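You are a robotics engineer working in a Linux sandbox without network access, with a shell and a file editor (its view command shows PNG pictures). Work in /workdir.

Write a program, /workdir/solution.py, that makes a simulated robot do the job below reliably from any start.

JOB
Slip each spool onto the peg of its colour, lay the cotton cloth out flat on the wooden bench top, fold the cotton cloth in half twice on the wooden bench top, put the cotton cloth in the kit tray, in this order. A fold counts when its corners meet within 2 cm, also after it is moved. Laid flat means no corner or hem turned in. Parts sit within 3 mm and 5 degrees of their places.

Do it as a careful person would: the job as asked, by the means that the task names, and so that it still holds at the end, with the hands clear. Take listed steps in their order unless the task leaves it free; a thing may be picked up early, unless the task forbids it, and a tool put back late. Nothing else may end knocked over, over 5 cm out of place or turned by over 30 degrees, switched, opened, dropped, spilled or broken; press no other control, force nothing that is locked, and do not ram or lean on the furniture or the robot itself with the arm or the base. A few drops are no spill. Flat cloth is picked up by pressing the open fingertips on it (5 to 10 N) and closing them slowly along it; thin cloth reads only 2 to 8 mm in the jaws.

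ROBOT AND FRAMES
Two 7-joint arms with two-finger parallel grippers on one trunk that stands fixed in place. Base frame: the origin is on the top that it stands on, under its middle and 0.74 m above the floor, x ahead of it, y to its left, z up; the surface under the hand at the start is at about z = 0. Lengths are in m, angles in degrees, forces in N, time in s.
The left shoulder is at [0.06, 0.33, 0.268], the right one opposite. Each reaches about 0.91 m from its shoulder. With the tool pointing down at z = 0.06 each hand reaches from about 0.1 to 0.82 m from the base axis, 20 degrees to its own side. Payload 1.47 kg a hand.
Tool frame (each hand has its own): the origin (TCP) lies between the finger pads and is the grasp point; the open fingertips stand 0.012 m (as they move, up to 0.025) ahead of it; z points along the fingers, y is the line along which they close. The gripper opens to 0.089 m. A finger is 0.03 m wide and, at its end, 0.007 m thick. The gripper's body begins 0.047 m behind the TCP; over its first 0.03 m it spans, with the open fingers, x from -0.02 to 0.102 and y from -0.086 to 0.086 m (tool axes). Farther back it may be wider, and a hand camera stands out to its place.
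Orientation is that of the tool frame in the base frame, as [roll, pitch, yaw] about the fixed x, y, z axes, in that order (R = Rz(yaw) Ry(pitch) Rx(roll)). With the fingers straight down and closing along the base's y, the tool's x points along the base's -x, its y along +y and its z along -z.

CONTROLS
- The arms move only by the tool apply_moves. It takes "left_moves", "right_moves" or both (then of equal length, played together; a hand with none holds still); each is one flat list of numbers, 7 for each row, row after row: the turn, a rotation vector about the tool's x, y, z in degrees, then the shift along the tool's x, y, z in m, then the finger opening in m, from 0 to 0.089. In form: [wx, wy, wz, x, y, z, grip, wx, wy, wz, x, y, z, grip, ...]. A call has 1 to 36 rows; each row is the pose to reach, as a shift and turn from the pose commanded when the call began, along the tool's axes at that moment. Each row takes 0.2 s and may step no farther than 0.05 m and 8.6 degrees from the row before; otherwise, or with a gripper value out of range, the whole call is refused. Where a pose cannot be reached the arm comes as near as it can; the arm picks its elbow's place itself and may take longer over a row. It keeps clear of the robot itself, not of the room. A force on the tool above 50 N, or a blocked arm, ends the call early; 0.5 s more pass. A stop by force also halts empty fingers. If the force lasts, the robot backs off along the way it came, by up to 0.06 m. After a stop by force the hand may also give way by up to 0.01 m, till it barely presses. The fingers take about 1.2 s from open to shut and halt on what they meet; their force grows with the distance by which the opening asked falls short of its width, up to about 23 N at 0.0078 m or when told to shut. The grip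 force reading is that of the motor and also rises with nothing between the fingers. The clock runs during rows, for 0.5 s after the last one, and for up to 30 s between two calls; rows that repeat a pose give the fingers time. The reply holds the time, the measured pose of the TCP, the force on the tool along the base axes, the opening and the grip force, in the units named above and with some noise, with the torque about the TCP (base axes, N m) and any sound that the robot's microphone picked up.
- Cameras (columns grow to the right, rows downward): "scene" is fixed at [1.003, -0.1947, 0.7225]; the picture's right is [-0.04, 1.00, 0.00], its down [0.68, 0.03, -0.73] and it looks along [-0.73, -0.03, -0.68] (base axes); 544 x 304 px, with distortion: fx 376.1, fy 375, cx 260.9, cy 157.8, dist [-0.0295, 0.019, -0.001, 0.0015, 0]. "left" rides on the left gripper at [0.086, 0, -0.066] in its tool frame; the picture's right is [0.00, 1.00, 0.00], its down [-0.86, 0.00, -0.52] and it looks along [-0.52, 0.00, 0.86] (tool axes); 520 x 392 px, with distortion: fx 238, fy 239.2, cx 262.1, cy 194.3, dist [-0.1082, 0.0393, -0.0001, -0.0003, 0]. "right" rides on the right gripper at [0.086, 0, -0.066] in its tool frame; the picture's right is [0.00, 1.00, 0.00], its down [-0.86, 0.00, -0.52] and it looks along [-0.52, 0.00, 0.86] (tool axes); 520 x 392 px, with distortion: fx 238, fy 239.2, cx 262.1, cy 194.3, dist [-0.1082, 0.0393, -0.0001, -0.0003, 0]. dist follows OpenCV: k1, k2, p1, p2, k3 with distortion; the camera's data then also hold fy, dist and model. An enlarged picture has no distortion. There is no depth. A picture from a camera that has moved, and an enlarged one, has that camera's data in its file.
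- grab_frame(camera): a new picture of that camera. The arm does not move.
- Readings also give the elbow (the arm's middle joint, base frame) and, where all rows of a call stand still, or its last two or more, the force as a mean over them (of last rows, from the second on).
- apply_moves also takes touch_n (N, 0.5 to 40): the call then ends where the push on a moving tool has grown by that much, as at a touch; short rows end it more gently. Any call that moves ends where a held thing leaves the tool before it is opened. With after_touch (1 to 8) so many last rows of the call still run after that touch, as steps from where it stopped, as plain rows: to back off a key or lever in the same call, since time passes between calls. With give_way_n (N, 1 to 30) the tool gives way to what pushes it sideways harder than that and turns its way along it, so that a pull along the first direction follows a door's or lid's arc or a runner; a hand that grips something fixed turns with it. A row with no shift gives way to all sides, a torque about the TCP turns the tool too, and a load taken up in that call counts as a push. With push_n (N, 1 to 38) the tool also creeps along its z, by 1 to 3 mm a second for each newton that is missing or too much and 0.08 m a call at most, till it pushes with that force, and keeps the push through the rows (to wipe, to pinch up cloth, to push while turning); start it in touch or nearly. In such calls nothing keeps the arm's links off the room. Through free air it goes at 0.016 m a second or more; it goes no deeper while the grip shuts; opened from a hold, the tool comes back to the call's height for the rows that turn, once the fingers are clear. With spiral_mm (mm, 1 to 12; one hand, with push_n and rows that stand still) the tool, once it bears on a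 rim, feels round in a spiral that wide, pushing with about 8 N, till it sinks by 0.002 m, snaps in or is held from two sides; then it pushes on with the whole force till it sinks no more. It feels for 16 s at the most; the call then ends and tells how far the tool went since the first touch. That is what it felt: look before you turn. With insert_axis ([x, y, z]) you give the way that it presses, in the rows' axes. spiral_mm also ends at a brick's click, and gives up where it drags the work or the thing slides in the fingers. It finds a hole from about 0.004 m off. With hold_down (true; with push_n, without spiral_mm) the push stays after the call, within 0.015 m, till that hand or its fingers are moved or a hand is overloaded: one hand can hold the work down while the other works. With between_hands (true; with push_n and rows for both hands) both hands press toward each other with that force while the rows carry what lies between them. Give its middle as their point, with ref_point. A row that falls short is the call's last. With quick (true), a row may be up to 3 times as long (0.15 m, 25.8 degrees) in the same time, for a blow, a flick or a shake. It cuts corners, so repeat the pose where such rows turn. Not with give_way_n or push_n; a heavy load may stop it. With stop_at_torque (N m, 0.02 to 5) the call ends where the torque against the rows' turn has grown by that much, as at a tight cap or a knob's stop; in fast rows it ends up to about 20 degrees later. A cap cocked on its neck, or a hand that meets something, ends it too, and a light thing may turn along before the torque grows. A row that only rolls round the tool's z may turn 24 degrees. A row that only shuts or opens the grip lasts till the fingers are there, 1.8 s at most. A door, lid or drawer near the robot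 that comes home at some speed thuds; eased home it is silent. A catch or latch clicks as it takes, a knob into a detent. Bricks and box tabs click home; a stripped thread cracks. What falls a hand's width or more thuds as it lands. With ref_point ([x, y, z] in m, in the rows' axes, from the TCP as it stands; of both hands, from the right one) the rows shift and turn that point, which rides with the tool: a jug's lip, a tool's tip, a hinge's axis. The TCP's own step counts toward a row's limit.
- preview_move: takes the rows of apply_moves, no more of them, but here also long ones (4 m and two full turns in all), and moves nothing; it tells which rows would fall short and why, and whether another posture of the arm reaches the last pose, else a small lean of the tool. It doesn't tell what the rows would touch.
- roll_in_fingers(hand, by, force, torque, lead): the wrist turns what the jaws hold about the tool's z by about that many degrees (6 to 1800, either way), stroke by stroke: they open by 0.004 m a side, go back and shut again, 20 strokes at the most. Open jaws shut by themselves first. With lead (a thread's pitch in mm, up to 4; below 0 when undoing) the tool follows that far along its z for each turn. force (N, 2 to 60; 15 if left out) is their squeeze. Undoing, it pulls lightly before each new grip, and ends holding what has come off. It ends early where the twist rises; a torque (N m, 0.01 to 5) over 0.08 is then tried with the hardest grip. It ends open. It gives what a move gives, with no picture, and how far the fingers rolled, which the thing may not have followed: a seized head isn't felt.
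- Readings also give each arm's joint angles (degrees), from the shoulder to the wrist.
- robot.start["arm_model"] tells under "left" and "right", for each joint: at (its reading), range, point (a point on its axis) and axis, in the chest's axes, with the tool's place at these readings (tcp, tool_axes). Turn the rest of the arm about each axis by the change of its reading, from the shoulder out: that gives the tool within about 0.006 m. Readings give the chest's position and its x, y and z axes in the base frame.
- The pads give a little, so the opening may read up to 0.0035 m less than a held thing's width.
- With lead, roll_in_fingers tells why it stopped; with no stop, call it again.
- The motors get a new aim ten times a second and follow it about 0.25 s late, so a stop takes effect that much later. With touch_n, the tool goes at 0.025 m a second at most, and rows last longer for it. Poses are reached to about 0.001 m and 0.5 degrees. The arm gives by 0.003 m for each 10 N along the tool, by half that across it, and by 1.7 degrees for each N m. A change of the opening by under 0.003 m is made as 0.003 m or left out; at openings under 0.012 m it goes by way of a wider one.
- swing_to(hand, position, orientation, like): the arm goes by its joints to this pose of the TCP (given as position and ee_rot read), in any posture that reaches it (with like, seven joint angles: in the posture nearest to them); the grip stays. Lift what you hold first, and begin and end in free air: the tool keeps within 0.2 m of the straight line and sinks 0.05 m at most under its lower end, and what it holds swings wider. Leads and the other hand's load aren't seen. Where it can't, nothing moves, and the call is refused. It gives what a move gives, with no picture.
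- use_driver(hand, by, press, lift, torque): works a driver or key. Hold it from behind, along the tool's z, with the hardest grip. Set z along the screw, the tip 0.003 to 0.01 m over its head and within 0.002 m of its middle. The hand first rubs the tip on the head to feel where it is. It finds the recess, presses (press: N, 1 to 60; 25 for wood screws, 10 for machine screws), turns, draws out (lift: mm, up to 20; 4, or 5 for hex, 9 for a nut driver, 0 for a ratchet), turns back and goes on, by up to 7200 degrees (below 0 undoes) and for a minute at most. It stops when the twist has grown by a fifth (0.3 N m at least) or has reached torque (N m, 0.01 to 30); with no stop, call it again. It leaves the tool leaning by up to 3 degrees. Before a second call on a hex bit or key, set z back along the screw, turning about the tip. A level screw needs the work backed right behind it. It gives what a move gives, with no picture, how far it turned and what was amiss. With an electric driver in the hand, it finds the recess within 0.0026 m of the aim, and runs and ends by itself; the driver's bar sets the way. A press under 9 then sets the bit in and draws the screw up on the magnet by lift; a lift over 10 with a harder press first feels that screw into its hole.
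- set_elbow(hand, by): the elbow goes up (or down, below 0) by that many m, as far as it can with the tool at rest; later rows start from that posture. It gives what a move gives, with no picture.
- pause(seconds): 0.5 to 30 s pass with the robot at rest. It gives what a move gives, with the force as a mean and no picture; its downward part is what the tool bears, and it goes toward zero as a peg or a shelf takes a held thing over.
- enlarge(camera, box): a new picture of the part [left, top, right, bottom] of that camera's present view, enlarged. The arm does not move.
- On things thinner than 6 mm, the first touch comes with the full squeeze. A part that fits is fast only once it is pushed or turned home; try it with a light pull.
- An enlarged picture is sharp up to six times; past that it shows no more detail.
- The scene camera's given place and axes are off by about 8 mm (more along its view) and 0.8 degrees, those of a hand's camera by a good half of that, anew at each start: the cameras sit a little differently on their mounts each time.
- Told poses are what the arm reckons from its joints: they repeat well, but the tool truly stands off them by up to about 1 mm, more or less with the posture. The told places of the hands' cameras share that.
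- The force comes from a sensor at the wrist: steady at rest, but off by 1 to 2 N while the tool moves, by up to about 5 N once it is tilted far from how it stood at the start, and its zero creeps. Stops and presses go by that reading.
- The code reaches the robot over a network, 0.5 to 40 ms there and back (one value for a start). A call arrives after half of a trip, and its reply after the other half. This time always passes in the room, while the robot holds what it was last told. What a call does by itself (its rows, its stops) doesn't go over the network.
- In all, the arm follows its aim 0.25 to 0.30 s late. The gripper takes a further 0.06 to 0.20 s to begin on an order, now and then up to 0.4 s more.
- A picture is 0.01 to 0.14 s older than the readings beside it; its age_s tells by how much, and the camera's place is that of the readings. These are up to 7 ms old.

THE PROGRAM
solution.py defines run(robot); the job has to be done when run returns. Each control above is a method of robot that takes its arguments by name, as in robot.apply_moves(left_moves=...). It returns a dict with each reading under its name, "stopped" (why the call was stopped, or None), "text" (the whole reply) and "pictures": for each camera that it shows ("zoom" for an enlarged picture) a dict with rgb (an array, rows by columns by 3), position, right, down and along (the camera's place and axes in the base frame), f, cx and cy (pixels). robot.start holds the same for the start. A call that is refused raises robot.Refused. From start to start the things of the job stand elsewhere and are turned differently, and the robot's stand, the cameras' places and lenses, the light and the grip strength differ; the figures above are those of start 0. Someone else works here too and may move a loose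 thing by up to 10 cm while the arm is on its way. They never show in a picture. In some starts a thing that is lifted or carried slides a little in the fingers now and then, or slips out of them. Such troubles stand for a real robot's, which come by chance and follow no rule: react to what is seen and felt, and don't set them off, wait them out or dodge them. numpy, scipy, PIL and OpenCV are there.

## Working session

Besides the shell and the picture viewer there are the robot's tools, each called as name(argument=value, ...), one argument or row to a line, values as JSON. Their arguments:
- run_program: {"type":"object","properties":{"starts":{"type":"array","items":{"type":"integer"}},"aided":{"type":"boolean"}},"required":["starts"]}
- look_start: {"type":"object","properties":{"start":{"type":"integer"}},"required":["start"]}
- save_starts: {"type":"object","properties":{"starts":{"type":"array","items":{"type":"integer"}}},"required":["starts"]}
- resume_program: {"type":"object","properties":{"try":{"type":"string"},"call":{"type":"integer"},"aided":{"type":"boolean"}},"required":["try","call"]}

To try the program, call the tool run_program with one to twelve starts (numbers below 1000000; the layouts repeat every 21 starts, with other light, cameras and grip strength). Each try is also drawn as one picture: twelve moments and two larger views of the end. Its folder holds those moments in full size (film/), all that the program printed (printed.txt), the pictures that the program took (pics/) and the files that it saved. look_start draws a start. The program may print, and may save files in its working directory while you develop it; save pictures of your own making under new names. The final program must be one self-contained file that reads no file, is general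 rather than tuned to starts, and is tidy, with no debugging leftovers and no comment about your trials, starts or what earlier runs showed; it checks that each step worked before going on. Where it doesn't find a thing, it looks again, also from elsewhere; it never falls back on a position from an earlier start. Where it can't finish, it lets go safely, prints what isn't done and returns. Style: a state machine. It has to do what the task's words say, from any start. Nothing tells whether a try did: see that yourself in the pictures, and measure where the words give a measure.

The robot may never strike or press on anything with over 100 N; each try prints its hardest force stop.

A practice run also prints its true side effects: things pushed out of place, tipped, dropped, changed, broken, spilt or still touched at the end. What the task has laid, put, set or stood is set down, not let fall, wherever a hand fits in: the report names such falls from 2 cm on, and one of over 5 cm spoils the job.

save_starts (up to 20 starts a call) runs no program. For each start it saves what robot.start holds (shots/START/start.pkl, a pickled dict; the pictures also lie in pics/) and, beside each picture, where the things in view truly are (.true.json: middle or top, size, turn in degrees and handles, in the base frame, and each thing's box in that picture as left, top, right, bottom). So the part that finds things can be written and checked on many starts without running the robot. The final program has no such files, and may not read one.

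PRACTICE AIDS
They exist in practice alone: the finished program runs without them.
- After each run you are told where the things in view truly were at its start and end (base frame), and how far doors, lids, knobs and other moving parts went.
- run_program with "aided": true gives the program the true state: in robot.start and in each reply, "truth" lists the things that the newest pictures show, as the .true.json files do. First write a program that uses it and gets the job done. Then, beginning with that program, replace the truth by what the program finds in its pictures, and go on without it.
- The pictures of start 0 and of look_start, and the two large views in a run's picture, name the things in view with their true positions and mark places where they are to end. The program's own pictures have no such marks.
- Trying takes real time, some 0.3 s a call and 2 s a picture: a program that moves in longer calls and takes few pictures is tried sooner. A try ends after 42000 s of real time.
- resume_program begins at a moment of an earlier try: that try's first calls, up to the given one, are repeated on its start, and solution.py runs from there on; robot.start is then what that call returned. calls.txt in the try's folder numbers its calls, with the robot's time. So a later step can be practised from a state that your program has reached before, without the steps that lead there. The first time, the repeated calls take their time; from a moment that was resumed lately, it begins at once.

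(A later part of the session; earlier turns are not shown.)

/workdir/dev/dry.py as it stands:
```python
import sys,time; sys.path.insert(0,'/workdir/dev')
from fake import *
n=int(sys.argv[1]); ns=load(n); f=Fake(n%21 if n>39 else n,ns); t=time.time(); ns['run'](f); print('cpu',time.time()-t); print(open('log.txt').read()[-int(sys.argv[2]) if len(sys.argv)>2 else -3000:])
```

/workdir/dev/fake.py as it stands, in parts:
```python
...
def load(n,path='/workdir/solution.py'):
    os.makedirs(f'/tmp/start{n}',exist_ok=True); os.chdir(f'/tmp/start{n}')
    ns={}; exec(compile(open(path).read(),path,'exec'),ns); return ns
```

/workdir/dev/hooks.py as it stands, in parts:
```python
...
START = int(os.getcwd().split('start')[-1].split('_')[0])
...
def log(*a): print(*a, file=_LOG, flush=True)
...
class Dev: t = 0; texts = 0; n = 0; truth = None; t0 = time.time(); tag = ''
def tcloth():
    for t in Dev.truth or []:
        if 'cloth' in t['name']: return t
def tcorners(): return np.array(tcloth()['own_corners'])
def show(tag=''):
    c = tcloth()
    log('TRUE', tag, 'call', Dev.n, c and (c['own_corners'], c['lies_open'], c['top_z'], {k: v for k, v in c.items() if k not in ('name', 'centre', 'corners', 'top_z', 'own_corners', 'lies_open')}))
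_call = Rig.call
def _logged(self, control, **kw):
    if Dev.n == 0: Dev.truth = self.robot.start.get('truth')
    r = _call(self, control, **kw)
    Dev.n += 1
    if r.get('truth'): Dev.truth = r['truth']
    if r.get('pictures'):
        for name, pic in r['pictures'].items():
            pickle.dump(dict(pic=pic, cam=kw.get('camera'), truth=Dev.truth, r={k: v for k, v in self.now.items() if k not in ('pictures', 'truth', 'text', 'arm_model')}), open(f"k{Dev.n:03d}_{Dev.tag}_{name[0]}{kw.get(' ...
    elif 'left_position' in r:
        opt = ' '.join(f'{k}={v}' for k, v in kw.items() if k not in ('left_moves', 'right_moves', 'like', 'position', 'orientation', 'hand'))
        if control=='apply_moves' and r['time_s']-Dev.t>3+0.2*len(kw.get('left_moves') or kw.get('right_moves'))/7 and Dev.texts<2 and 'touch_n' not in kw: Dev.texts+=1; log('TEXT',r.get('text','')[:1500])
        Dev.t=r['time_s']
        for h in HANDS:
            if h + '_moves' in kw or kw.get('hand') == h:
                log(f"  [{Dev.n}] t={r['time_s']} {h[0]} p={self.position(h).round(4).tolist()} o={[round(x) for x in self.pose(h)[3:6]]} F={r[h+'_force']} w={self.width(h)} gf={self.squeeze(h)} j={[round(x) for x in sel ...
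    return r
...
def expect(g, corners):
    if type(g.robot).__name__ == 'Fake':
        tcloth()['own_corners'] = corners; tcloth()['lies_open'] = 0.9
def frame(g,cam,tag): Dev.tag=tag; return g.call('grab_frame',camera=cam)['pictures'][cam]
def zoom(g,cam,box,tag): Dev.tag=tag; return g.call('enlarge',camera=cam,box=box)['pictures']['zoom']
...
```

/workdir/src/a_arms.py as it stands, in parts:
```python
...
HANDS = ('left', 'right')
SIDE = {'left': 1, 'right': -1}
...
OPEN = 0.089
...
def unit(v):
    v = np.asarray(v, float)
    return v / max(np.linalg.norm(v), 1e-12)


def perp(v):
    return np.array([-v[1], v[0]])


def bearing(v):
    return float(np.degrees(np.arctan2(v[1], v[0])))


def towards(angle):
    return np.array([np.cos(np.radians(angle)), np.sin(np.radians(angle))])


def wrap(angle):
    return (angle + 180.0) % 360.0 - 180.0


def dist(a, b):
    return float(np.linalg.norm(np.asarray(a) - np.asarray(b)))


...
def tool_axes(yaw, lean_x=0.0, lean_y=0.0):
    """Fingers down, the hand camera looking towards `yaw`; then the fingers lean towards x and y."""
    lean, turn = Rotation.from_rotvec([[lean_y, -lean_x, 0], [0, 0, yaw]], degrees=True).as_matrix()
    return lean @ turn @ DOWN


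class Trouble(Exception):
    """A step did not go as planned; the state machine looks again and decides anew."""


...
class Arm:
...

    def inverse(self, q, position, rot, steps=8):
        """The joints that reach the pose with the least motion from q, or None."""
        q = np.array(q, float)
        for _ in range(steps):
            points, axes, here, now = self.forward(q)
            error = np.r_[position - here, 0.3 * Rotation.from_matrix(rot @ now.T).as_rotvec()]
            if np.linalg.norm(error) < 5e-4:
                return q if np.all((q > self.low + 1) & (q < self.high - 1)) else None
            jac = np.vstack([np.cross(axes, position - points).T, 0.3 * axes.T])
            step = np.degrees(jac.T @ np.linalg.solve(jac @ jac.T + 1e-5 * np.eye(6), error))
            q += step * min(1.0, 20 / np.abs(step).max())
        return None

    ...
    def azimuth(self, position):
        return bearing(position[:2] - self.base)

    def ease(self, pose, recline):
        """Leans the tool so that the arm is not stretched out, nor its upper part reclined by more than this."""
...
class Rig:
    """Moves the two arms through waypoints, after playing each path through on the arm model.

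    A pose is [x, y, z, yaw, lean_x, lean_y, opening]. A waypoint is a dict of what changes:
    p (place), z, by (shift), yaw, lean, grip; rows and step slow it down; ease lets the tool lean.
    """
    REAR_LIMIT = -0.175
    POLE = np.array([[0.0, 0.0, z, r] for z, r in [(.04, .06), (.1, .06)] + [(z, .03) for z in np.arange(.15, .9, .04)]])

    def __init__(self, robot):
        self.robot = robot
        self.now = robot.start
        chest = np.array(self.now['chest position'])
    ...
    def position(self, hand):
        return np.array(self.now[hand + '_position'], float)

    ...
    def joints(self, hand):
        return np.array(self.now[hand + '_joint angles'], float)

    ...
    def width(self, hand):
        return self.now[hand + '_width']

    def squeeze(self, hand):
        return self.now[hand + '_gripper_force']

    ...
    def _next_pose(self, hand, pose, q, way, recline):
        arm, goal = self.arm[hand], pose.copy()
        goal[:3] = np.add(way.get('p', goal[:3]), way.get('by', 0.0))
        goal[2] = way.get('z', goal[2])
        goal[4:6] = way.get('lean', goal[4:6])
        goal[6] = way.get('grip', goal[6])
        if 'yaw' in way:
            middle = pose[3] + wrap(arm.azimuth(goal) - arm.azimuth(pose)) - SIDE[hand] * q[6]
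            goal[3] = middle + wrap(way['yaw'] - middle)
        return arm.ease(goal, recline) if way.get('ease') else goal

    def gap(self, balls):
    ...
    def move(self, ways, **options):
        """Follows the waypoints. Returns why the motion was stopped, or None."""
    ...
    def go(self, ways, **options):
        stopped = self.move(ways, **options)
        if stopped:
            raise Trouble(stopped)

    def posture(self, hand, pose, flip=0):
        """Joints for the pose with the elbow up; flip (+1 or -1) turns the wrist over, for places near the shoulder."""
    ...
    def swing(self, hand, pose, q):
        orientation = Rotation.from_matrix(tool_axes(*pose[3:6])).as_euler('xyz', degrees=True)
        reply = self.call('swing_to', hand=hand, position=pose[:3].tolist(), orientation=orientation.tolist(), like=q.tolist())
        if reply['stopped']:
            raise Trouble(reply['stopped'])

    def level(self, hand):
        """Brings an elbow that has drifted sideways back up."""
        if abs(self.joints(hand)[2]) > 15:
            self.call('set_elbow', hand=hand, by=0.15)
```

View /workdir/dev/v.png

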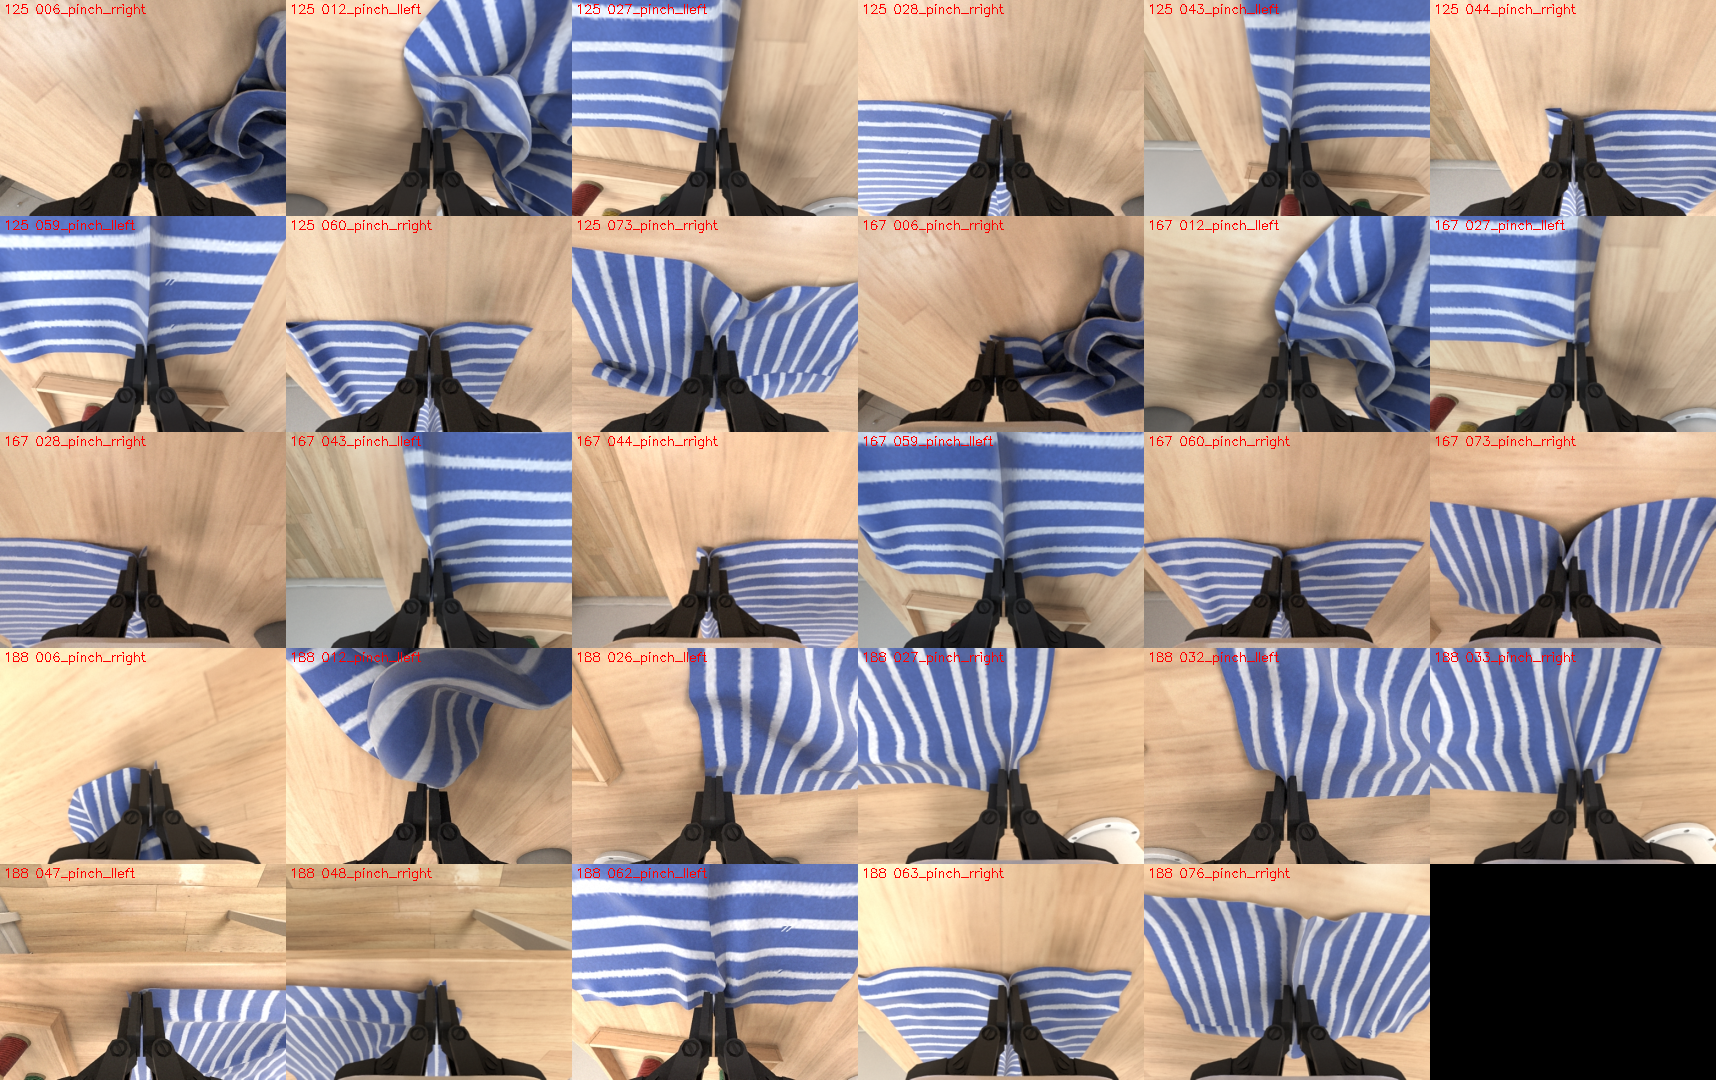

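```bash
cd /workdir; grep -A28 -m1 TEXT runs/011_start20/log.txt | cut -c1-250 | grep -vE '^(left|right)_(position|ee_rot|force|ft_|joint|elbow)' | head -16; grep -E 'by=0.15' runs/011_start20/log.txt -B2 | cut -c1-160 | head -8; python3 - <<'E'
import pickle,glob
for f in ['runs/011_start188/k082_fold2_zright.pkl','runs/011_start62/k091_fold1_zright.pkl']:
    print([t for t in pickle.load(open(f,'rb'))['truth'] if 'cloth' in t['name']])
E
```

```text
TEXT time_s: 28.2
left_mean force: [-0.11, 0.98, 6.34]
left_width: 0.0024
left_gripper_force: 3.7
right_mean force: [0.11, 0.33, -0.31]
right_width: 0.0015
right_gripper_force: 28.2
left joints allow a turn about the tool's z of: [290.0, -120.0]
chest position: [-0.0002, 0.0002, 0.268]
chest axes: [[1.0, 0.0, 0.0001], [0.0, 1.0, 0.0], [-0.0001, 0.0, 1.0]]
  [10] t=28.2 l p=[0.2601, -0.2031, 0.0255] o=[-168, 0, -1] F=[0.3, 0.8, 6.0] w=0.0024 gf=3.7 j=[53, 36, 18, 105, -16, 41, 92] push_n=7 
  [11] t=29.2 l p=[0.2601, -0.201, 0.0461] o=[-168, 0, 0] F=[0.2, 0.0, -0.4] w=0.0024 gf=4.0 j=[52, 33, 19, 105, -15, 44, 91]  
PINCH ['left'] 0.04 7 False w0 [0.0024] [3.7] w [0.0024] [4.0]
TRUE pinched call 11 ([[0.188, -0.368, 0.001], [0.284, -0.343, 0.02], [0.391, -0.377, 0.008], [0.247, -0.199, 0.007]], 0.26, 0.082, {})
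  [13] t=33.0 l p=[0.4007, 0.057, 0.3554] o=[90, 0, 0] F=[0.0, 0.3, -0.5] w=0.0024 gf=3.8 j=[24, -8, 14, 105, 2, 83, -53]  
  [13] t=33.0 r p=[0.3989, -0.1978, 0.3557] o=[90, 0, 0] F=[0.0, -0.1, -0.6] w=0.0015 gf=27.7 j=[-8, -24, 23, 118, 10, 85, 102]  
  [21] t=51.2 l p=[0.429, 0.1307, 0.2488] o=[-180, 0, 0] F=[0.0, 0.5, -0.1] w=0.0396 gf=0.0 j=[6, -11, 21, 125, 4, 66, 25]  
  [21] t=51.2 r p=[0.4284, -0.239, 0.2504] o=[-180, 0, 0] F=[0.0, 0.5, 0.0] w=0.0887 gf=0.1 j=[5, -18, 8, 132, 2, 67, 11]  
  [22] t=52.0 l p=[0.4289, 0.1313, 0.2488] o=[-180, 0, 0] F=[0.2, 0.6, -0.3] w=0.0396 gf=0.1 j=[6, -11, 21, 125, 4, 66, 25] by=0.15 
--
  [42] t=96.4 l p=[0.4303, 0.1307, 0.2508] o=[-180, 0, 0] F=[0.4, 0.4, -0.5] w=0.0396 gf=0.1 j=[6, -11, 21, 124, 4, 66, 25]  
  [42] t=96.4 r p=[0.4295, -0.2392, 0.2499] o=[-180, 0, 0] F=[-0.2, 0.2, 0.1] w=0.0884 gf=0.0 j=[6, -18, 7, 132, 2, 66, 12]  
  [43] t=97.2 l p=[0.4303, 0.1307, 0.2508] o=[-180, 0, 0] F=[0.3, 0.3, -0.3] w=0.0396 gf=0.0 j=[6, -11, 21, 124, 4, 66, 25] by=0.15 
--
[{'name': 'cotton cloth', 'centre': [0.438, -0.1, 0.003], 'corners': [[0.523, -0.184, 0.024], [0.536, -0.005, 0.001], [0.35, -0.002, 0.006], [0.344, -0.191, 0.008]], 'top_z': 0.024, 'own_corners': [[0.362, -0.038, 0.012], [0.394, -0.021, 0.001], [0.35, -0.002, 0.006], [0.34, -0.034, 0.006]], 'lies_open': 0.29}]
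[{'name': 'cotton cloth', 'centre': [0.446, -0.071, 0.001], 'corners': [[0.54, -0.245, 0.002], [0.537, 0.099, 0.001], [0.363, 0.111, 0.001], [0.367, -0.248, 0.001]], 'top_z': 0.011, 'own_corners': [[0.379, 0.109, 0.001], [0.383, -0.243, 0.001], [0.386, -0.25, 0.001], [0.383, 0.098, 0.001]], 'lies_open': 0.5}]
```

```bash
cd /workdir; python3 - <<'E'
s=open('/workdir/src/a_arms.py').read()
i=s.index("    def level(self, hand):")
s=s[:i]+'''    def level(self, hand):
        """Brings an elbow that has drifted sideways back up; the hand has to be in free air."""
        if abs(self.joints(hand)[2]) > 25:
            pose = self.pose(hand)
            q = self.posture(hand, pose)
            if q is not None and abs(q[2]) < 15:
                self.swing(hand, pose, q)
'''
open('/workdir/src/a_arms.py','w').write(s)
s=open('/workdir/dev/hooks.py').read()
s=s.replace("and Dev.texts<2","and Dev.texts<0")
s=s.replace("tcloth()['own_corners'] = corners;","tcloth()['own_corners'] = tcloth()['corners'] = corners;")
s=s.replace("""c and (c['own_corners'], c['lies_open'], c['top_z'], {k: v for k, v in c.items() if k not in ('name', 'centre', 'corners', 'top_z', 'own_corners', 'lies_open')}))""","""c and ' '.join(','.join(str(int(round(x*1000))) for x in p) for p in c['own_corners']), c and c['lies_open'], c and c['top_z'])""")
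open('/workdir/dev/hooks.py','w').write(s)
E
cat > dev/e7.py <<'E'
def pick_yaw(g,h,q,closing,q2=None,turn=0):
    def cost(y):
        a=wrap(y-g.arm[h].azimuth(q)-180)
        return abs(a) if q2 is None else max(abs(a),abs(a+turn-wrap(g.arm[h].azimuth(q2)-g.arm[h].azimuth(q))))
    return min((closing+90,closing-90),key=cost)
def pinch(g, spots, op, force=7, least=0.0014, lean=(0,0), z=0.031, lift=True):
    g.go({h:[dict(p=[*q,0.10],yaw=y,grip=op,lean=(0,0),ease=True),dict(z=z+0.014,lean=lean),dict(z=z)] for h,(q,y) in spots.items()})
    g.move({h:[dict(rows=4+int(force/6)),dict(grip=0.0)] for h in spots},push_n=force)
    w0=[g.width(h) for h in spots]; f0=[g.squeeze(h) for h in spots]
    g.move({h:dict(by=[0,0,0.012+force*0.0003],grip=0.0,rows=2) for h in spots})
    log('PINCH',''.join(h[0] for h in spots),round(op,3),force,'w0',w0,f0,'w',[g.width(h) for h in spots],[g.squeeze(h) for h in spots])
    return [h for h in spots if g.width(h)<least]
def unpinch(g,hs,op):
    g.move({h:[dict(z=0.029)] for h in hs})
    g.move({h:[dict(rows=3),dict(grip=op+0.004,rows=3)] for h in hs},push_n=3)
    g.move({h:[dict(z=0.08,ease=True)] for h in hs})
def stretch(g):
    g.move({'left':dict(by=[0,0.09,0],ease=True)},touch_n=1.2)
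    w=g.position('left')[1]-g.position('right')[1]; log('span',w); show('taut')
    return w-0.003
def lay(g, yc, x0, x1, yaws, span, mode, top=0.355):
    s=np.sign(x1-x0); xm=0.40+0.12*(s<0)
    g.go({h:[dict(z=0.10,ease=True),dict(p=[xm,yc+SIDE[h]*span/2,top+0.02],yaw=yaws[h],lean=(0,0),ease=True)] for h in HANDS})
    w=stretch(g)
    P=lambda h,x,z:[x,yc+SIDE[h]*w/2,z]
    ln=(35*s,0) if mode in (2,3) else (0,0); zf=0.024 if mode in (2,3) else 0.029; dx=-s*0.014*(mode in (2,3))
    end=lambda h:([dict(p=P(h,x1+dx+s*0.012,0.085),lean=ln,step=0.035,ease=True),dict(p=P(h,x1+dx+s*0.012,0.065),lean=ln,step=0.02,ease=True),dict(p=P(h,x1+dx-s*0.022,zf),lean=ln,step=0.016,ease=True)] if mode in (1,3) else
                  [dict(p=P(h,x1+dx-s*0.005,0.075),lean=ln,step=0.035,ease=True),dict(p=P(h,x1+dx-s*0.005,zf),lean=ln,step=0.02,ease=True)])
    g.go({h:[dict(p=P(h,x0,top+0.01),lean=(0,0),step=0.025,ease=True),dict(rows=6),dict(p=P(h,x0+s*0.02,top-0.02),lean=(0,0),step=0.02,ease=True),dict(p=P(h,x0+s*0.07,top-0.05),lean=(0,0),step=0.025,ease=True)]+end(h) for h in HANDS})
    show('down')
    g.move({h:[dict(grip=0.02 if mode in (2,3) else 0.04,by=[s*0.008,0,0.002],rows=2),dict(by=[0,0,0.04]),dict(z=0.10,lean=(0,0),ease=True),dict(p=P(h,0.42,0.2),lean=(0,0),ease=True)] for h in HANDS})
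def view(g,tag,yc):
    g.go({'left':dict(p=[0.40,yc+0.36,0.28],lean=(0,0),yaw=180,ease=True),'right':dict(p=[0.385,yc,0.40],yaw=180,lean=(16,0),ease=True,grip=0.06)})
    zoom(g,'right',[110,10,410,236],tag); show(tag)
    g.go({'right':dict(p=[0.43,yc-0.17,0.25],lean=(0,0),ease=True),'left':dict(p=[0.43,yc+0.2,0.25],ease=True)})
    for h in HANDS: g.level(h)
def ends(s):
    c=tcorners(); order=np.argsort(-s*c[:,0]); lead=order[:2][np.argsort(-c[order[:2],1])]; rest=order[2:][np.argsort(-c[order[2:],1])]
    return c[lead][:,:2],c[rest][:,:2]
def smooth(g,s,force):
    lead,rest=ends(s); e=unit(rest[0]-rest[1]); n=perp(e); n*=s*np.sign(n[0])
    start={h:lead[i]-n*0.013-e*SIDE[h]*0.016 for i,h in enumerate(HANDS)}
    goal={h:rest[i]+n*(0.35-0.013+0.012)-e*SIDE[h]*(0.016-0.008) for i,h in enumerate(HANDS)}
    log('smooth',{h:(goal[h]-start[h]).round(3).tolist() for h in HANDS})
    g.go({h:[dict(p=[*start[h],0.08],yaw=180,grip=0.006,lean=(0,0),ease=True),dict(z=0.031,lean=(0,0),step=0.03,ease=True)] for h in HANDS})
    g.move({h:[dict(rows=4),dict(by=[*(goal[h]-start[h]),0],step=0.008,rows=3)] for h in HANDS},push_n=force)
    g.move({h:[dict(by=[0,0,0.02]),dict(z=0.10,ease=True),dict(p=[0.42,g.position(h)[1],0.2],lean=(0,0),ease=True)] for h in HANDS})
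def spot(op,c,hem,side,extra=0):
    return c[:2]+hem*(0.014+extra)+side*(op/2+0.005+extra),bearing(side)
def run(robot):
    g = Rig(robot)
    for h in HANDS:
        P=np.array([0.40,0.3*SIDE[h],0.30,180,0,0,OPEN]); g.swing(h,P,g.posture(h,P))
    V=(START//21)%12; mode=V%4; sf=(2.5,4,6)[V//4]; op=0.045; f2=(8,15,25)[V%3]; op2=(0.05,0.065)[V//6]; log('VAR',mode,sf,f2,op2); yc=-0.07
    try:
        yaws={}
        for h,k,hem,side in (('right',2,62,148),('left',3,12,-78)):
            if h=='left': g.go({h:dict(p=[0.35,0.0,0.22],lean=(0,0),yaw=120)})
            turn=wrap(180-side)
            for att in range(3):
                q,cl=spot(op+0.005*att,tcorners()[k],towards(hem),towards(side),0.004*att)
                y=pick_yaw(g,h,q,cl,np.array([0.4,yc+SIDE[h]*0.15]),turn)+180*(h=='right'); yaws[h]=y+turn
                if not pinch(g,{h:(q,y)},op+0.005*att): break
                unpinch(g,[h],op)
            else: raise Trouble('no grip')
            if h=='right': g.go({h:dict(by=[0.01,-0.005,0.01])})
        lay(g,yc,0.225,0.555,yaws,0.27,mode)
        expect(g,[[0.25,0.1,0],[0.25,-0.245,0],[0.58,-0.245,0],[0.58,0.1,0]])
        view(g,'laid1',yc); smooth(g,1,sf); view(g,'laid1s',yc)
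        for s in (-1,1):
            for att in range(2):
                lead,rest=ends(s); e=unit(lead[0]-lead[1]); n=perp(e); n*=-s*np.sign(n[0]); spots={}; yaws={}
                for i,h in enumerate(HANDS):
                    q,cl=spot(op+0.005*att,lead[i],-e*SIDE[h],n,0.004*att); y=bearing(e); spots[h]=(q,y); yaws[h]=90
                if not pinch(g,spots,op+0.005*att): break
                unpinch(g,HANDS,op)
            else: raise Trouble('no grip')
            if s<0: lay(g,yc,0.615,0.28,yaws,0.29,mode)
            else: lay(g,yc,0.225,0.555,yaws,0.29,mode)
            view(g,'laid%d'%(2+(s>0)),yc); smooth(g,s,sf); view(g,'laid%ds'%(2+(s>0)),yc)
            if tcloth()['lies_open']>0.94: break
        # fold 1 from the midline
        for att in range(2):
            lead,rest=ends(s); e=unit(rest[0]-rest[1]); n=perp(e); n*=s*np.sign(n[0]); spots={}; yaws={}
            for i,h in enumerate(HANDS):
                q=rest[i]+n*0.175-e*SIDE[h]*0.015; spots[h]=(q,bearing(e)); yaws[h]=90
            if not pinch(g,spots,op+0.005*att): break
            unpinch(g,HANDS,op)
        else: raise Trouble('no grip')
        w=dist(spots['left'][0],spots['right'][0])-0.003; xm=(spots['left'][0][0]+spots['right'][0][0])/2
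        P=lambda h,x,z:[x,yc+SIDE[h]*w/2,z]
        g.go({h:[dict(p=P(h,xm,0.215),yaw=yaws[h],step=0.025,ease=True),dict(p=P(h,0.31,0.215),step=0.025,ease=True),dict(rows=5)] for h in HANDS}); show('hanging')
        g.go({h:[dict(p=P(h,0.325,0.18),step=0.02,lean=(0,0),ease=True),dict(p=P(h,0.375,0.15),step=0.025,lean=(0,0),ease=True),dict(p=P(h,0.51,0.045),lean=(-40,0),step=0.03),dict(p=P(h,0.53,0.028),step=0.02)] for h in HANDS})
        g.move({h:[dict(grip=0.02),dict(by=[0.025,0,0.025],rows=2),dict(z=0.12,lean=(0,0))] for h in HANDS})
        expect(g,[[0.35,0.1,0],[0.35,-0.245,0],[0.35,-0.245,0],[0.35,0.1,0]])
        view(g,'fold1',yc)
        # fold 2 from the midline, one hand
        g.go({'left':dict(p=[0.43,0.3,0.25])}); h='right'
        for att in range(3):
            c=tcorners()[:,:2]; order=np.argsort(-c[:,1]); e=unit(c[order[:2]].mean(0)-c[order[2:]].mean(0)); n=-perp(e); q=c.mean(0)+n*0.08
            if not pinch(g,{h:(q,pick_yaw(g,h,q,bearing(e)))},op2,force=f2,least=0.0030,z=0.032): break
            if att<2: unpinch(g,[h],op2); show('undone')
        frame(g,h,'pinch2')
        g.go({h:[dict(z=0.22,yaw=180,step=0.02,ease=True),dict(p=[q[0],q[1]+0.10,0.22],step=0.025,ease=True),dict(rows=5)]}); show('hanging')
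        g.go({h:[dict(by=[0,-0.015,-0.035],step=0.02),dict(by=[0,-0.05,-0.03],step=0.025),dict(by=[0,-0.135,-0.105],lean=(0,35),step=0.03),dict(by=[0,-0.02,0],z=0.031,step=0.02)]}); show('down')
        crease=g.position(h)[:2]
        g.move({h:[dict(grip=0.025),dict(by=[0,-0.025,0.025],rows=2),dict(z=0.12,lean=(0,0))]})
        expect(g,[[0.35,0.0,0],[0.35,-0.175,0],[0.52,-0.175,0],[0.52,0.0,0]])
        view(g,'fold2',yc)
        # crease pinch and carry
        g.go({'left':dict(p=[0.43,0.3,0.25])})
        c=np.array(tcloth()['corners'])[:,:2]; c=c[np.argsort(c[:,1])[:2]]; m=c.mean(0); n=perp(unit(c[0]-c[1])); n*=np.sign(n[1]); log('crease',m,crease)
        ins,op3,tilt=[(0.032,0.05,0),(0.012,0.06,6),(0.022,0.07,4),(0.004,0.05,8)][V//3]; q=m+n*ins; log('CARRY',ins,op3,tilt)
        pinch(g,{h:(q,pick_yaw(g,h,q,bearing(n)))},op3,force=f2,z=0.036,lean=(0,tilt)); frame(g,h,'pinch3')
        g.go({h:[dict(p=[q[0],q[1]+0.06,0.16],step=0.02,lean=(0,0),yaw=180,ease=True),dict(p=[q[0],q[1]+0.2,0.22],step=0.025,ease=True),dict(rows=5)]}); show('hanging')
        g.go({h:[dict(by=[0,-0.015,-0.035],step=0.02),dict(by=[0,-0.05,-0.03],step=0.025),dict(by=[0,-0.125,-0.105],lean=(0,35),step=0.03),dict(by=[0,-0.02,0],z=0.031,step=0.02)]})
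        g.move({h:[dict(grip=0.025),dict(by=[0,-0.025,0.025],rows=2),dict(z=0.12,lean=(0,0))]})
        view(g,'fold3',yc)
    except Trouble as e:
        import traceback; log('TROUBLE',e,traceback.format_exc().split('\n')[1])
    log('real',time.time()-Dev.t0)
E
cat src/a_arms.py dev/hooks.py dev/e7.py > solution.py; for v in 0 1 2 3 4 5 6 7 8 9 10 11; do python3 dev/dry.py $((20+21*v)) 100000 | grep -E -B1 'WHY|real' | cut -c1-250; done
```

```text
  [35] t=78.0 r p=[0.263, -0.229, 0.031] o=[-180, 0, 0] F=[0.0, 0.0, 0.0] w=0.006 gf=0 j=[12, -22, 21, 177, 18, 25, 15]  
WHY ('IK', 'right', [0.237, -0.235, 0.031], [0.0, -0.0, -1.0], [15.0, -26.0, 20.0, 180.0, 20.0, 26.0, 15.0])
TROUBLE no safe path   File "/workdir/solution.py", line 442, in run
real 0.7750754356384277
  [35] t=79.2 r p=[0.263, -0.229, 0.031] o=[-180, 0, 0] F=[0.0, 0.0, 0.0] w=0.006 gf=0 j=[12, -22, 21, 177, 19, 25, 15]  
WHY ('IK', 'right', [0.237, -0.235, 0.031], [0.0, -0.0, -1.0], [14.0, -26.0, 21.0, 180.0, 20.0, 26.0, 15.0])
TROUBLE no safe path   File "/workdir/solution.py", line 442, in run
real 0.7046878337860107
TRUE taut call 12 187,-368,1 284,-344,20 389,-386,2 233,-181,1 0.28 0.084
WHY ('IK', 'right', [0.536, -0.249, 0.075], [0.57, 0.0, -0.82], [-18.0, -7.0, 30.0, 151.0, -13.0, 16.0, 114.0])
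TROUBLE no safe path   File "/workdir/solution.py", line 429, in run
real 0.24568533897399902
TRUE taut call 12 187,-368,1 284,-344,20 389,-386,2 233,-181,1 0.28 0.084
WHY ('IK', 'right', [0.553, -0.249, 0.085], [0.57, 0.0, -0.82], [-17.0, -5.0, 29.0, 148.0, -13.0, 18.0, 114.0])
TROUBLE no safe path   File "/workdir/solution.py", line 429, in run
real 0.23693156242370605
  [35] t=78.0 r p=[0.263, -0.229, 0.031] o=[-180, 0, 0] F=[0.0, 0.0, 0.0] w=0.006 gf=0 j=[12, -22, 21, 177, 18, 25, 15]  
WHY ('IK', 'right', [0.237, -0.235, 0.031], [0.0, -0.0, -1.0], [15.0, -26.0, 20.0, 180.0, 20.0, 26.0, 15.0])
TROUBLE no safe path   File "/workdir/solution.py", line 442, in run
real 0.9016907215118408
  [35] t=79.2 r p=[0.263, -0.229, 0.031] o=[-180, 0, 0] F=[0.0, 0.0, 0.0] w=0.006 gf=0 j=[12, -22, 21, 177, 19, 25, 15]  
WHY ('IK', 'right', [0.237, -0.235, 0.031], [0.0, -0.0, -1.0], [14.0, -26.0, 21.0, 180.0, 20.0, 26.0, 15.0])
TROUBLE no safe path   File "/workdir/solution.py", line 442, in run
real 0.6580648422241211
TRUE taut call 12 187,-368,1 284,-344,20 389,-386,2 233,-181,1 0.28 0.084
WHY ('IK', 'right', [0.536, -0.249, 0.075], [0.57, 0.0, -0.82], [-18.0, -7.0, 30.0, 151.0, -13.0, 16.0, 114.0])
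TROUBLE no safe path   File "/workdir/solution.py", line 429, in run
real 0.24075913429260254
TRUE taut call 12 187,-368,1 284,-344,20 389,-386,2 233,-181,1 0.28 0.084
WHY ('IK', 'right', [0.553, -0.249, 0.085], [0.57, 0.0, -0.82], [-17.0, -5.0, 29.0, 148.0, -13.0, 18.0, 114.0])
TROUBLE no safe path   File "/workdir/solution.py", line 429, in run
real 0.24345874786376953
  [35] t=78.0 r p=[0.263, -0.229, 0.031] o=[-180, 0, 0] F=[0.0, 0.0, 0.0] w=0.006 gf=0 j=[12, -22, 21, 177, 18, 25, 15]  
WHY ('IK', 'right', [0.237, -0.235, 0.031], [0.0, -0.0, -1.0], [15.0, -26.0, 20.0, 180.0, 20.0, 26.0, 15.0])
TROUBLE no safe path   File "/workdir/solution.py", line 442, in run
real 0.6666584014892578
  [35] t=79.2 r p=[0.263, -0.229, 0.031] o=[-180, 0, 0] F=[0.0, 0.0, 0.0] w=0.006 gf=0 j=[12, -22, 21, 177, 19, 25, 15]  
WHY ('IK', 'right', [0.237, -0.235, 0.031], [0.0, -0.0, -1.0], [14.0, -26.0, 21.0, 180.0, 20.0, 26.0, 15.0])
TROUBLE no safe path   File "/workdir/solution.py", line 442, in run
real 0.6931333541870117
TRUE taut call 12 187,-368,1 284,-344,20 389,-386,2 233,-181,1 0.28 0.084
WHY ('IK', 'right', [0.536, -0.249, 0.075], [0.57, 0.0, -0.82], [-18.0, -7.0, 30.0, 151.0, -13.0, 16.0, 114.0])
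TROUBLE no safe path   File "/workdir/solution.py", line 429, in run
real 0.2547171115875244
TRUE taut call 12 187,-368,1 284,-344,20 389,-386,2 233,-181,1 0.28 0.084
WHY ('IK', 'right', [0.553, -0.249, 0.085], [0.57, 0.0, -0.82], [-17.0, -5.0, 29.0, 148.0, -13.0, 18.0, 114.0])
TROUBLE no safe path   File "/workdir/solution.py", line 429, in run
real 0.28287792205810547
```

```bash
cd /workdir; python3 - <<'E'
s=open('/workdir/src/a_arms.py').read()
s=s.replace("""        return arm.ease(goal, recline) if way.get('ease') else goal
""","""        for _ in range(2 if 'tip' in way else 1):
            if 'tip' in way:
                goal[:3] = np.array(way['tip']) - fingertips(goal)
            if way.get('ease'):
                goal = arm.ease(goal, recline)
        if 'tip' in way:
            goal[:3] = np.array(way['tip']) - fingertips(goal)
        return goal
""")
s=s.replace("""        goal[:3] = np.add(way.get('p', goal[:3]), way.get('by', 0.0))""","""        goal[:3] = np.add(way.get('p', way.get('tip', goal[:3])), way.get('by', 0.0))""")
s=s.replace('''class Trouble(''','''def fingertips(pose):
    """From the TCP to the middle between the fingertips, at the height of their lowest edge."""
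    rot = tool_axes(*pose[3:6])
    ahead = 0.0245 - 0.0125 * np.clip((pose[6] - 0.035) / 0.054, 0, 1) ** 1.6
    return ahead * rot[:, 2] - [0, 0, 0.012 * abs(rot[2, 0]) + (pose[6] / 2 + 0.006) * abs(rot[2, 1])]


class Trouble(''')
s=s.replace("p (place), z, by (shift), yaw","p (place), tip (place of the fingertips), z, by (shift), yaw")
s=s.replace("def inverse(self, q, position, rot, steps=8)","def inverse(self, q, position, rot, steps=12)")
open('/workdir/src/a_arms.py','w').write(s)
s=open('/workdir/dev/hooks.py').read().replace("steps=8","steps=12"); open('/workdir/dev/hooks.py','w').write(s)
s=open('/workdir/dev/e7.py').read()
s=s.replace("ln=(35*s,0) if mode in (2,3) else (0,0); zf=0.024 if mode in (2,3) else 0.029; dx=-s*0.014*(mode in (2,3))","ln=(22*s,0) if mode in (2,3) else (0,0); zf=0.028 if mode in (2,3) else 0.029; dx=-s*0.009*(mode in (2,3))")
s=s.replace("""    g.go({h:[dict(p=[*start[h],0.08],yaw=180,grip=0.006,lean=(0,0),ease=True),dict(z=0.031,lean=(0,0),step=0.03,ease=True)] for h in HANDS})""",
"""    lean={h:g.arm[h].ease(np.array([*goal[h],0.03,180,0,0,0]),21)[4:6] for h in HANDS}
    g.go({h:[dict(tip=[*start[h],0.05],yaw=180,grip=0.006,lean=lean[h],ease=True),dict(tip=[*start[h],0.007],lean=lean[h],step=0.03)] for h in HANDS})""")
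open('/workdir/dev/e7.py','w').write(s)
E
grep -h -A1 -E "push_n" runs/011_start125/log.txt | grep -c push; grep -hE "push_n=8" runs/011_start{125,20,104}/log.txt | cut -c1-120
cat src/a_arms.py dev/hooks.py dev/e7.py > solution.py; for v in 0 1 2 3 4 5 6 7 8 9 10 11; do python3 dev/dry.py $((20+21*v)) 100000 | grep -E -B1 'WHY|real' | cut -c1-250; done
```

```text
21
  [71] t=167.8 r p=[0.4776, -0.0605, 0.0265] o=[-176, 0, 0] F=[0.5, 1.2, 7.3] w=0.0032 gf=4.5 j=[27, 24, 6, 123, -4, 34,
  [74] t=170.7 r p=[0.4631, -0.0662, 0.0262] o=[180, 1, 0] F=[1.4, 1.0, 7.5] w=0.002 gf=8.8 j=[25, 22, 8, 127, -6, 31, 3
  [68] t=184.4 r p=[0.4662, -0.0776, 0.0264] o=[175, 0, 0] F=[0.1, 0.9, 8.3] w=0.0032 gf=3.4 j=[29, 21, 3, 127, -2, 32, 
  [99] t=189.6 r p=[0.43, -0.24, 0.25] o=[180, 0, 0] F=[0.0, 0.0, 0.0] w=0.06 gf=0 j=[-1, -18, 13, 131, 4, 67, 10]  
real 1.8283586502075195
  [99] t=192.2 r p=[0.43, -0.24, 0.25] o=[180, 0, 0] F=[0.0, 0.0, 0.0] w=0.06 gf=0 j=[-1, -18, 13, 131, 4, 67, 10]  
real 1.7652308940887451
  [101] t=200.0 r p=[0.43, -0.24, 0.25] o=[180, 0, 0] F=[0.0, 0.0, 0.0] w=0.06 gf=0 j=[-1, -18, 13, 131, 4, 67, 10]  
real 1.7231125831604004
  [101] t=199.4 r p=[0.43, -0.24, 0.25] o=[180, 0, 0] F=[0.0, 0.0, 0.0] w=0.06 gf=0 j=[3, -18, 10, 131, 3, 66, 11]  
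real 1.6393978595733643
  [99] t=190.4 r p=[0.43, -0.24, 0.25] o=[180, 0, 0] F=[0.0, 0.0, 0.0] w=0.06 gf=0 j=[1, -18, 11, 131, 4, 66, 10]  
real 1.7330539226531982
  [99] t=193.8 r p=[0.43, -0.24, 0.25] o=[180, 0, 0] F=[0.0, 0.0, 0.0] w=0.06 gf=0 j=[1, -18, 11, 131, 4, 66, 10]  
real 1.6111483573913574
  [101] t=197.6 r p=[0.43, -0.24, 0.25] o=[180, 0, 0] F=[0.0, 0.0, 0.0] w=0.06 gf=0 j=[0, -18, 12, 131, 4, 67, 10]  
real 1.6485075950622559
  [101] t=200.2 r p=[0.43, -0.24, 0.25] o=[180, 0, 0] F=[0.0, 0.0, 0.0] w=0.06 gf=0 j=[2, -18, 11, 131, 4, 66, 10]  
real 1.6541013717651367
  [99] t=192.0 r p=[0.43, -0.24, 0.25] o=[180, 0, 0] F=[0.0, 0.0, 0.0] w=0.06 gf=0 j=[0, -18, 12, 131, 4, 67, 10]  
real 1.314385175704956
  [99] t=191.4 r p=[0.43, -0.24, 0.25] o=[180, 0, 0] F=[0.0, 0.0, 0.0] w=0.06 gf=0 j=[2, -18, 11, 131, 4, 66, 11]  
real 1.4715173244476318
  [101] t=198.4 r p=[0.43, -0.24, 0.25] o=[180, 0, 0] F=[0.0, 0.0, 0.0] w=0.06 gf=0 j=[2, -18, 11, 131, 4, 66, 10]  
real 1.4013235569000244
  [101] t=201.8 r p=[0.43, -0.24, 0.25] o=[180, 0, 0] F=[0.0, 0.0, 0.0] w=0.06 gf=0 j=[3, -18, 10, 131, 3, 66, 11]  
real 1.7324652671813965
```

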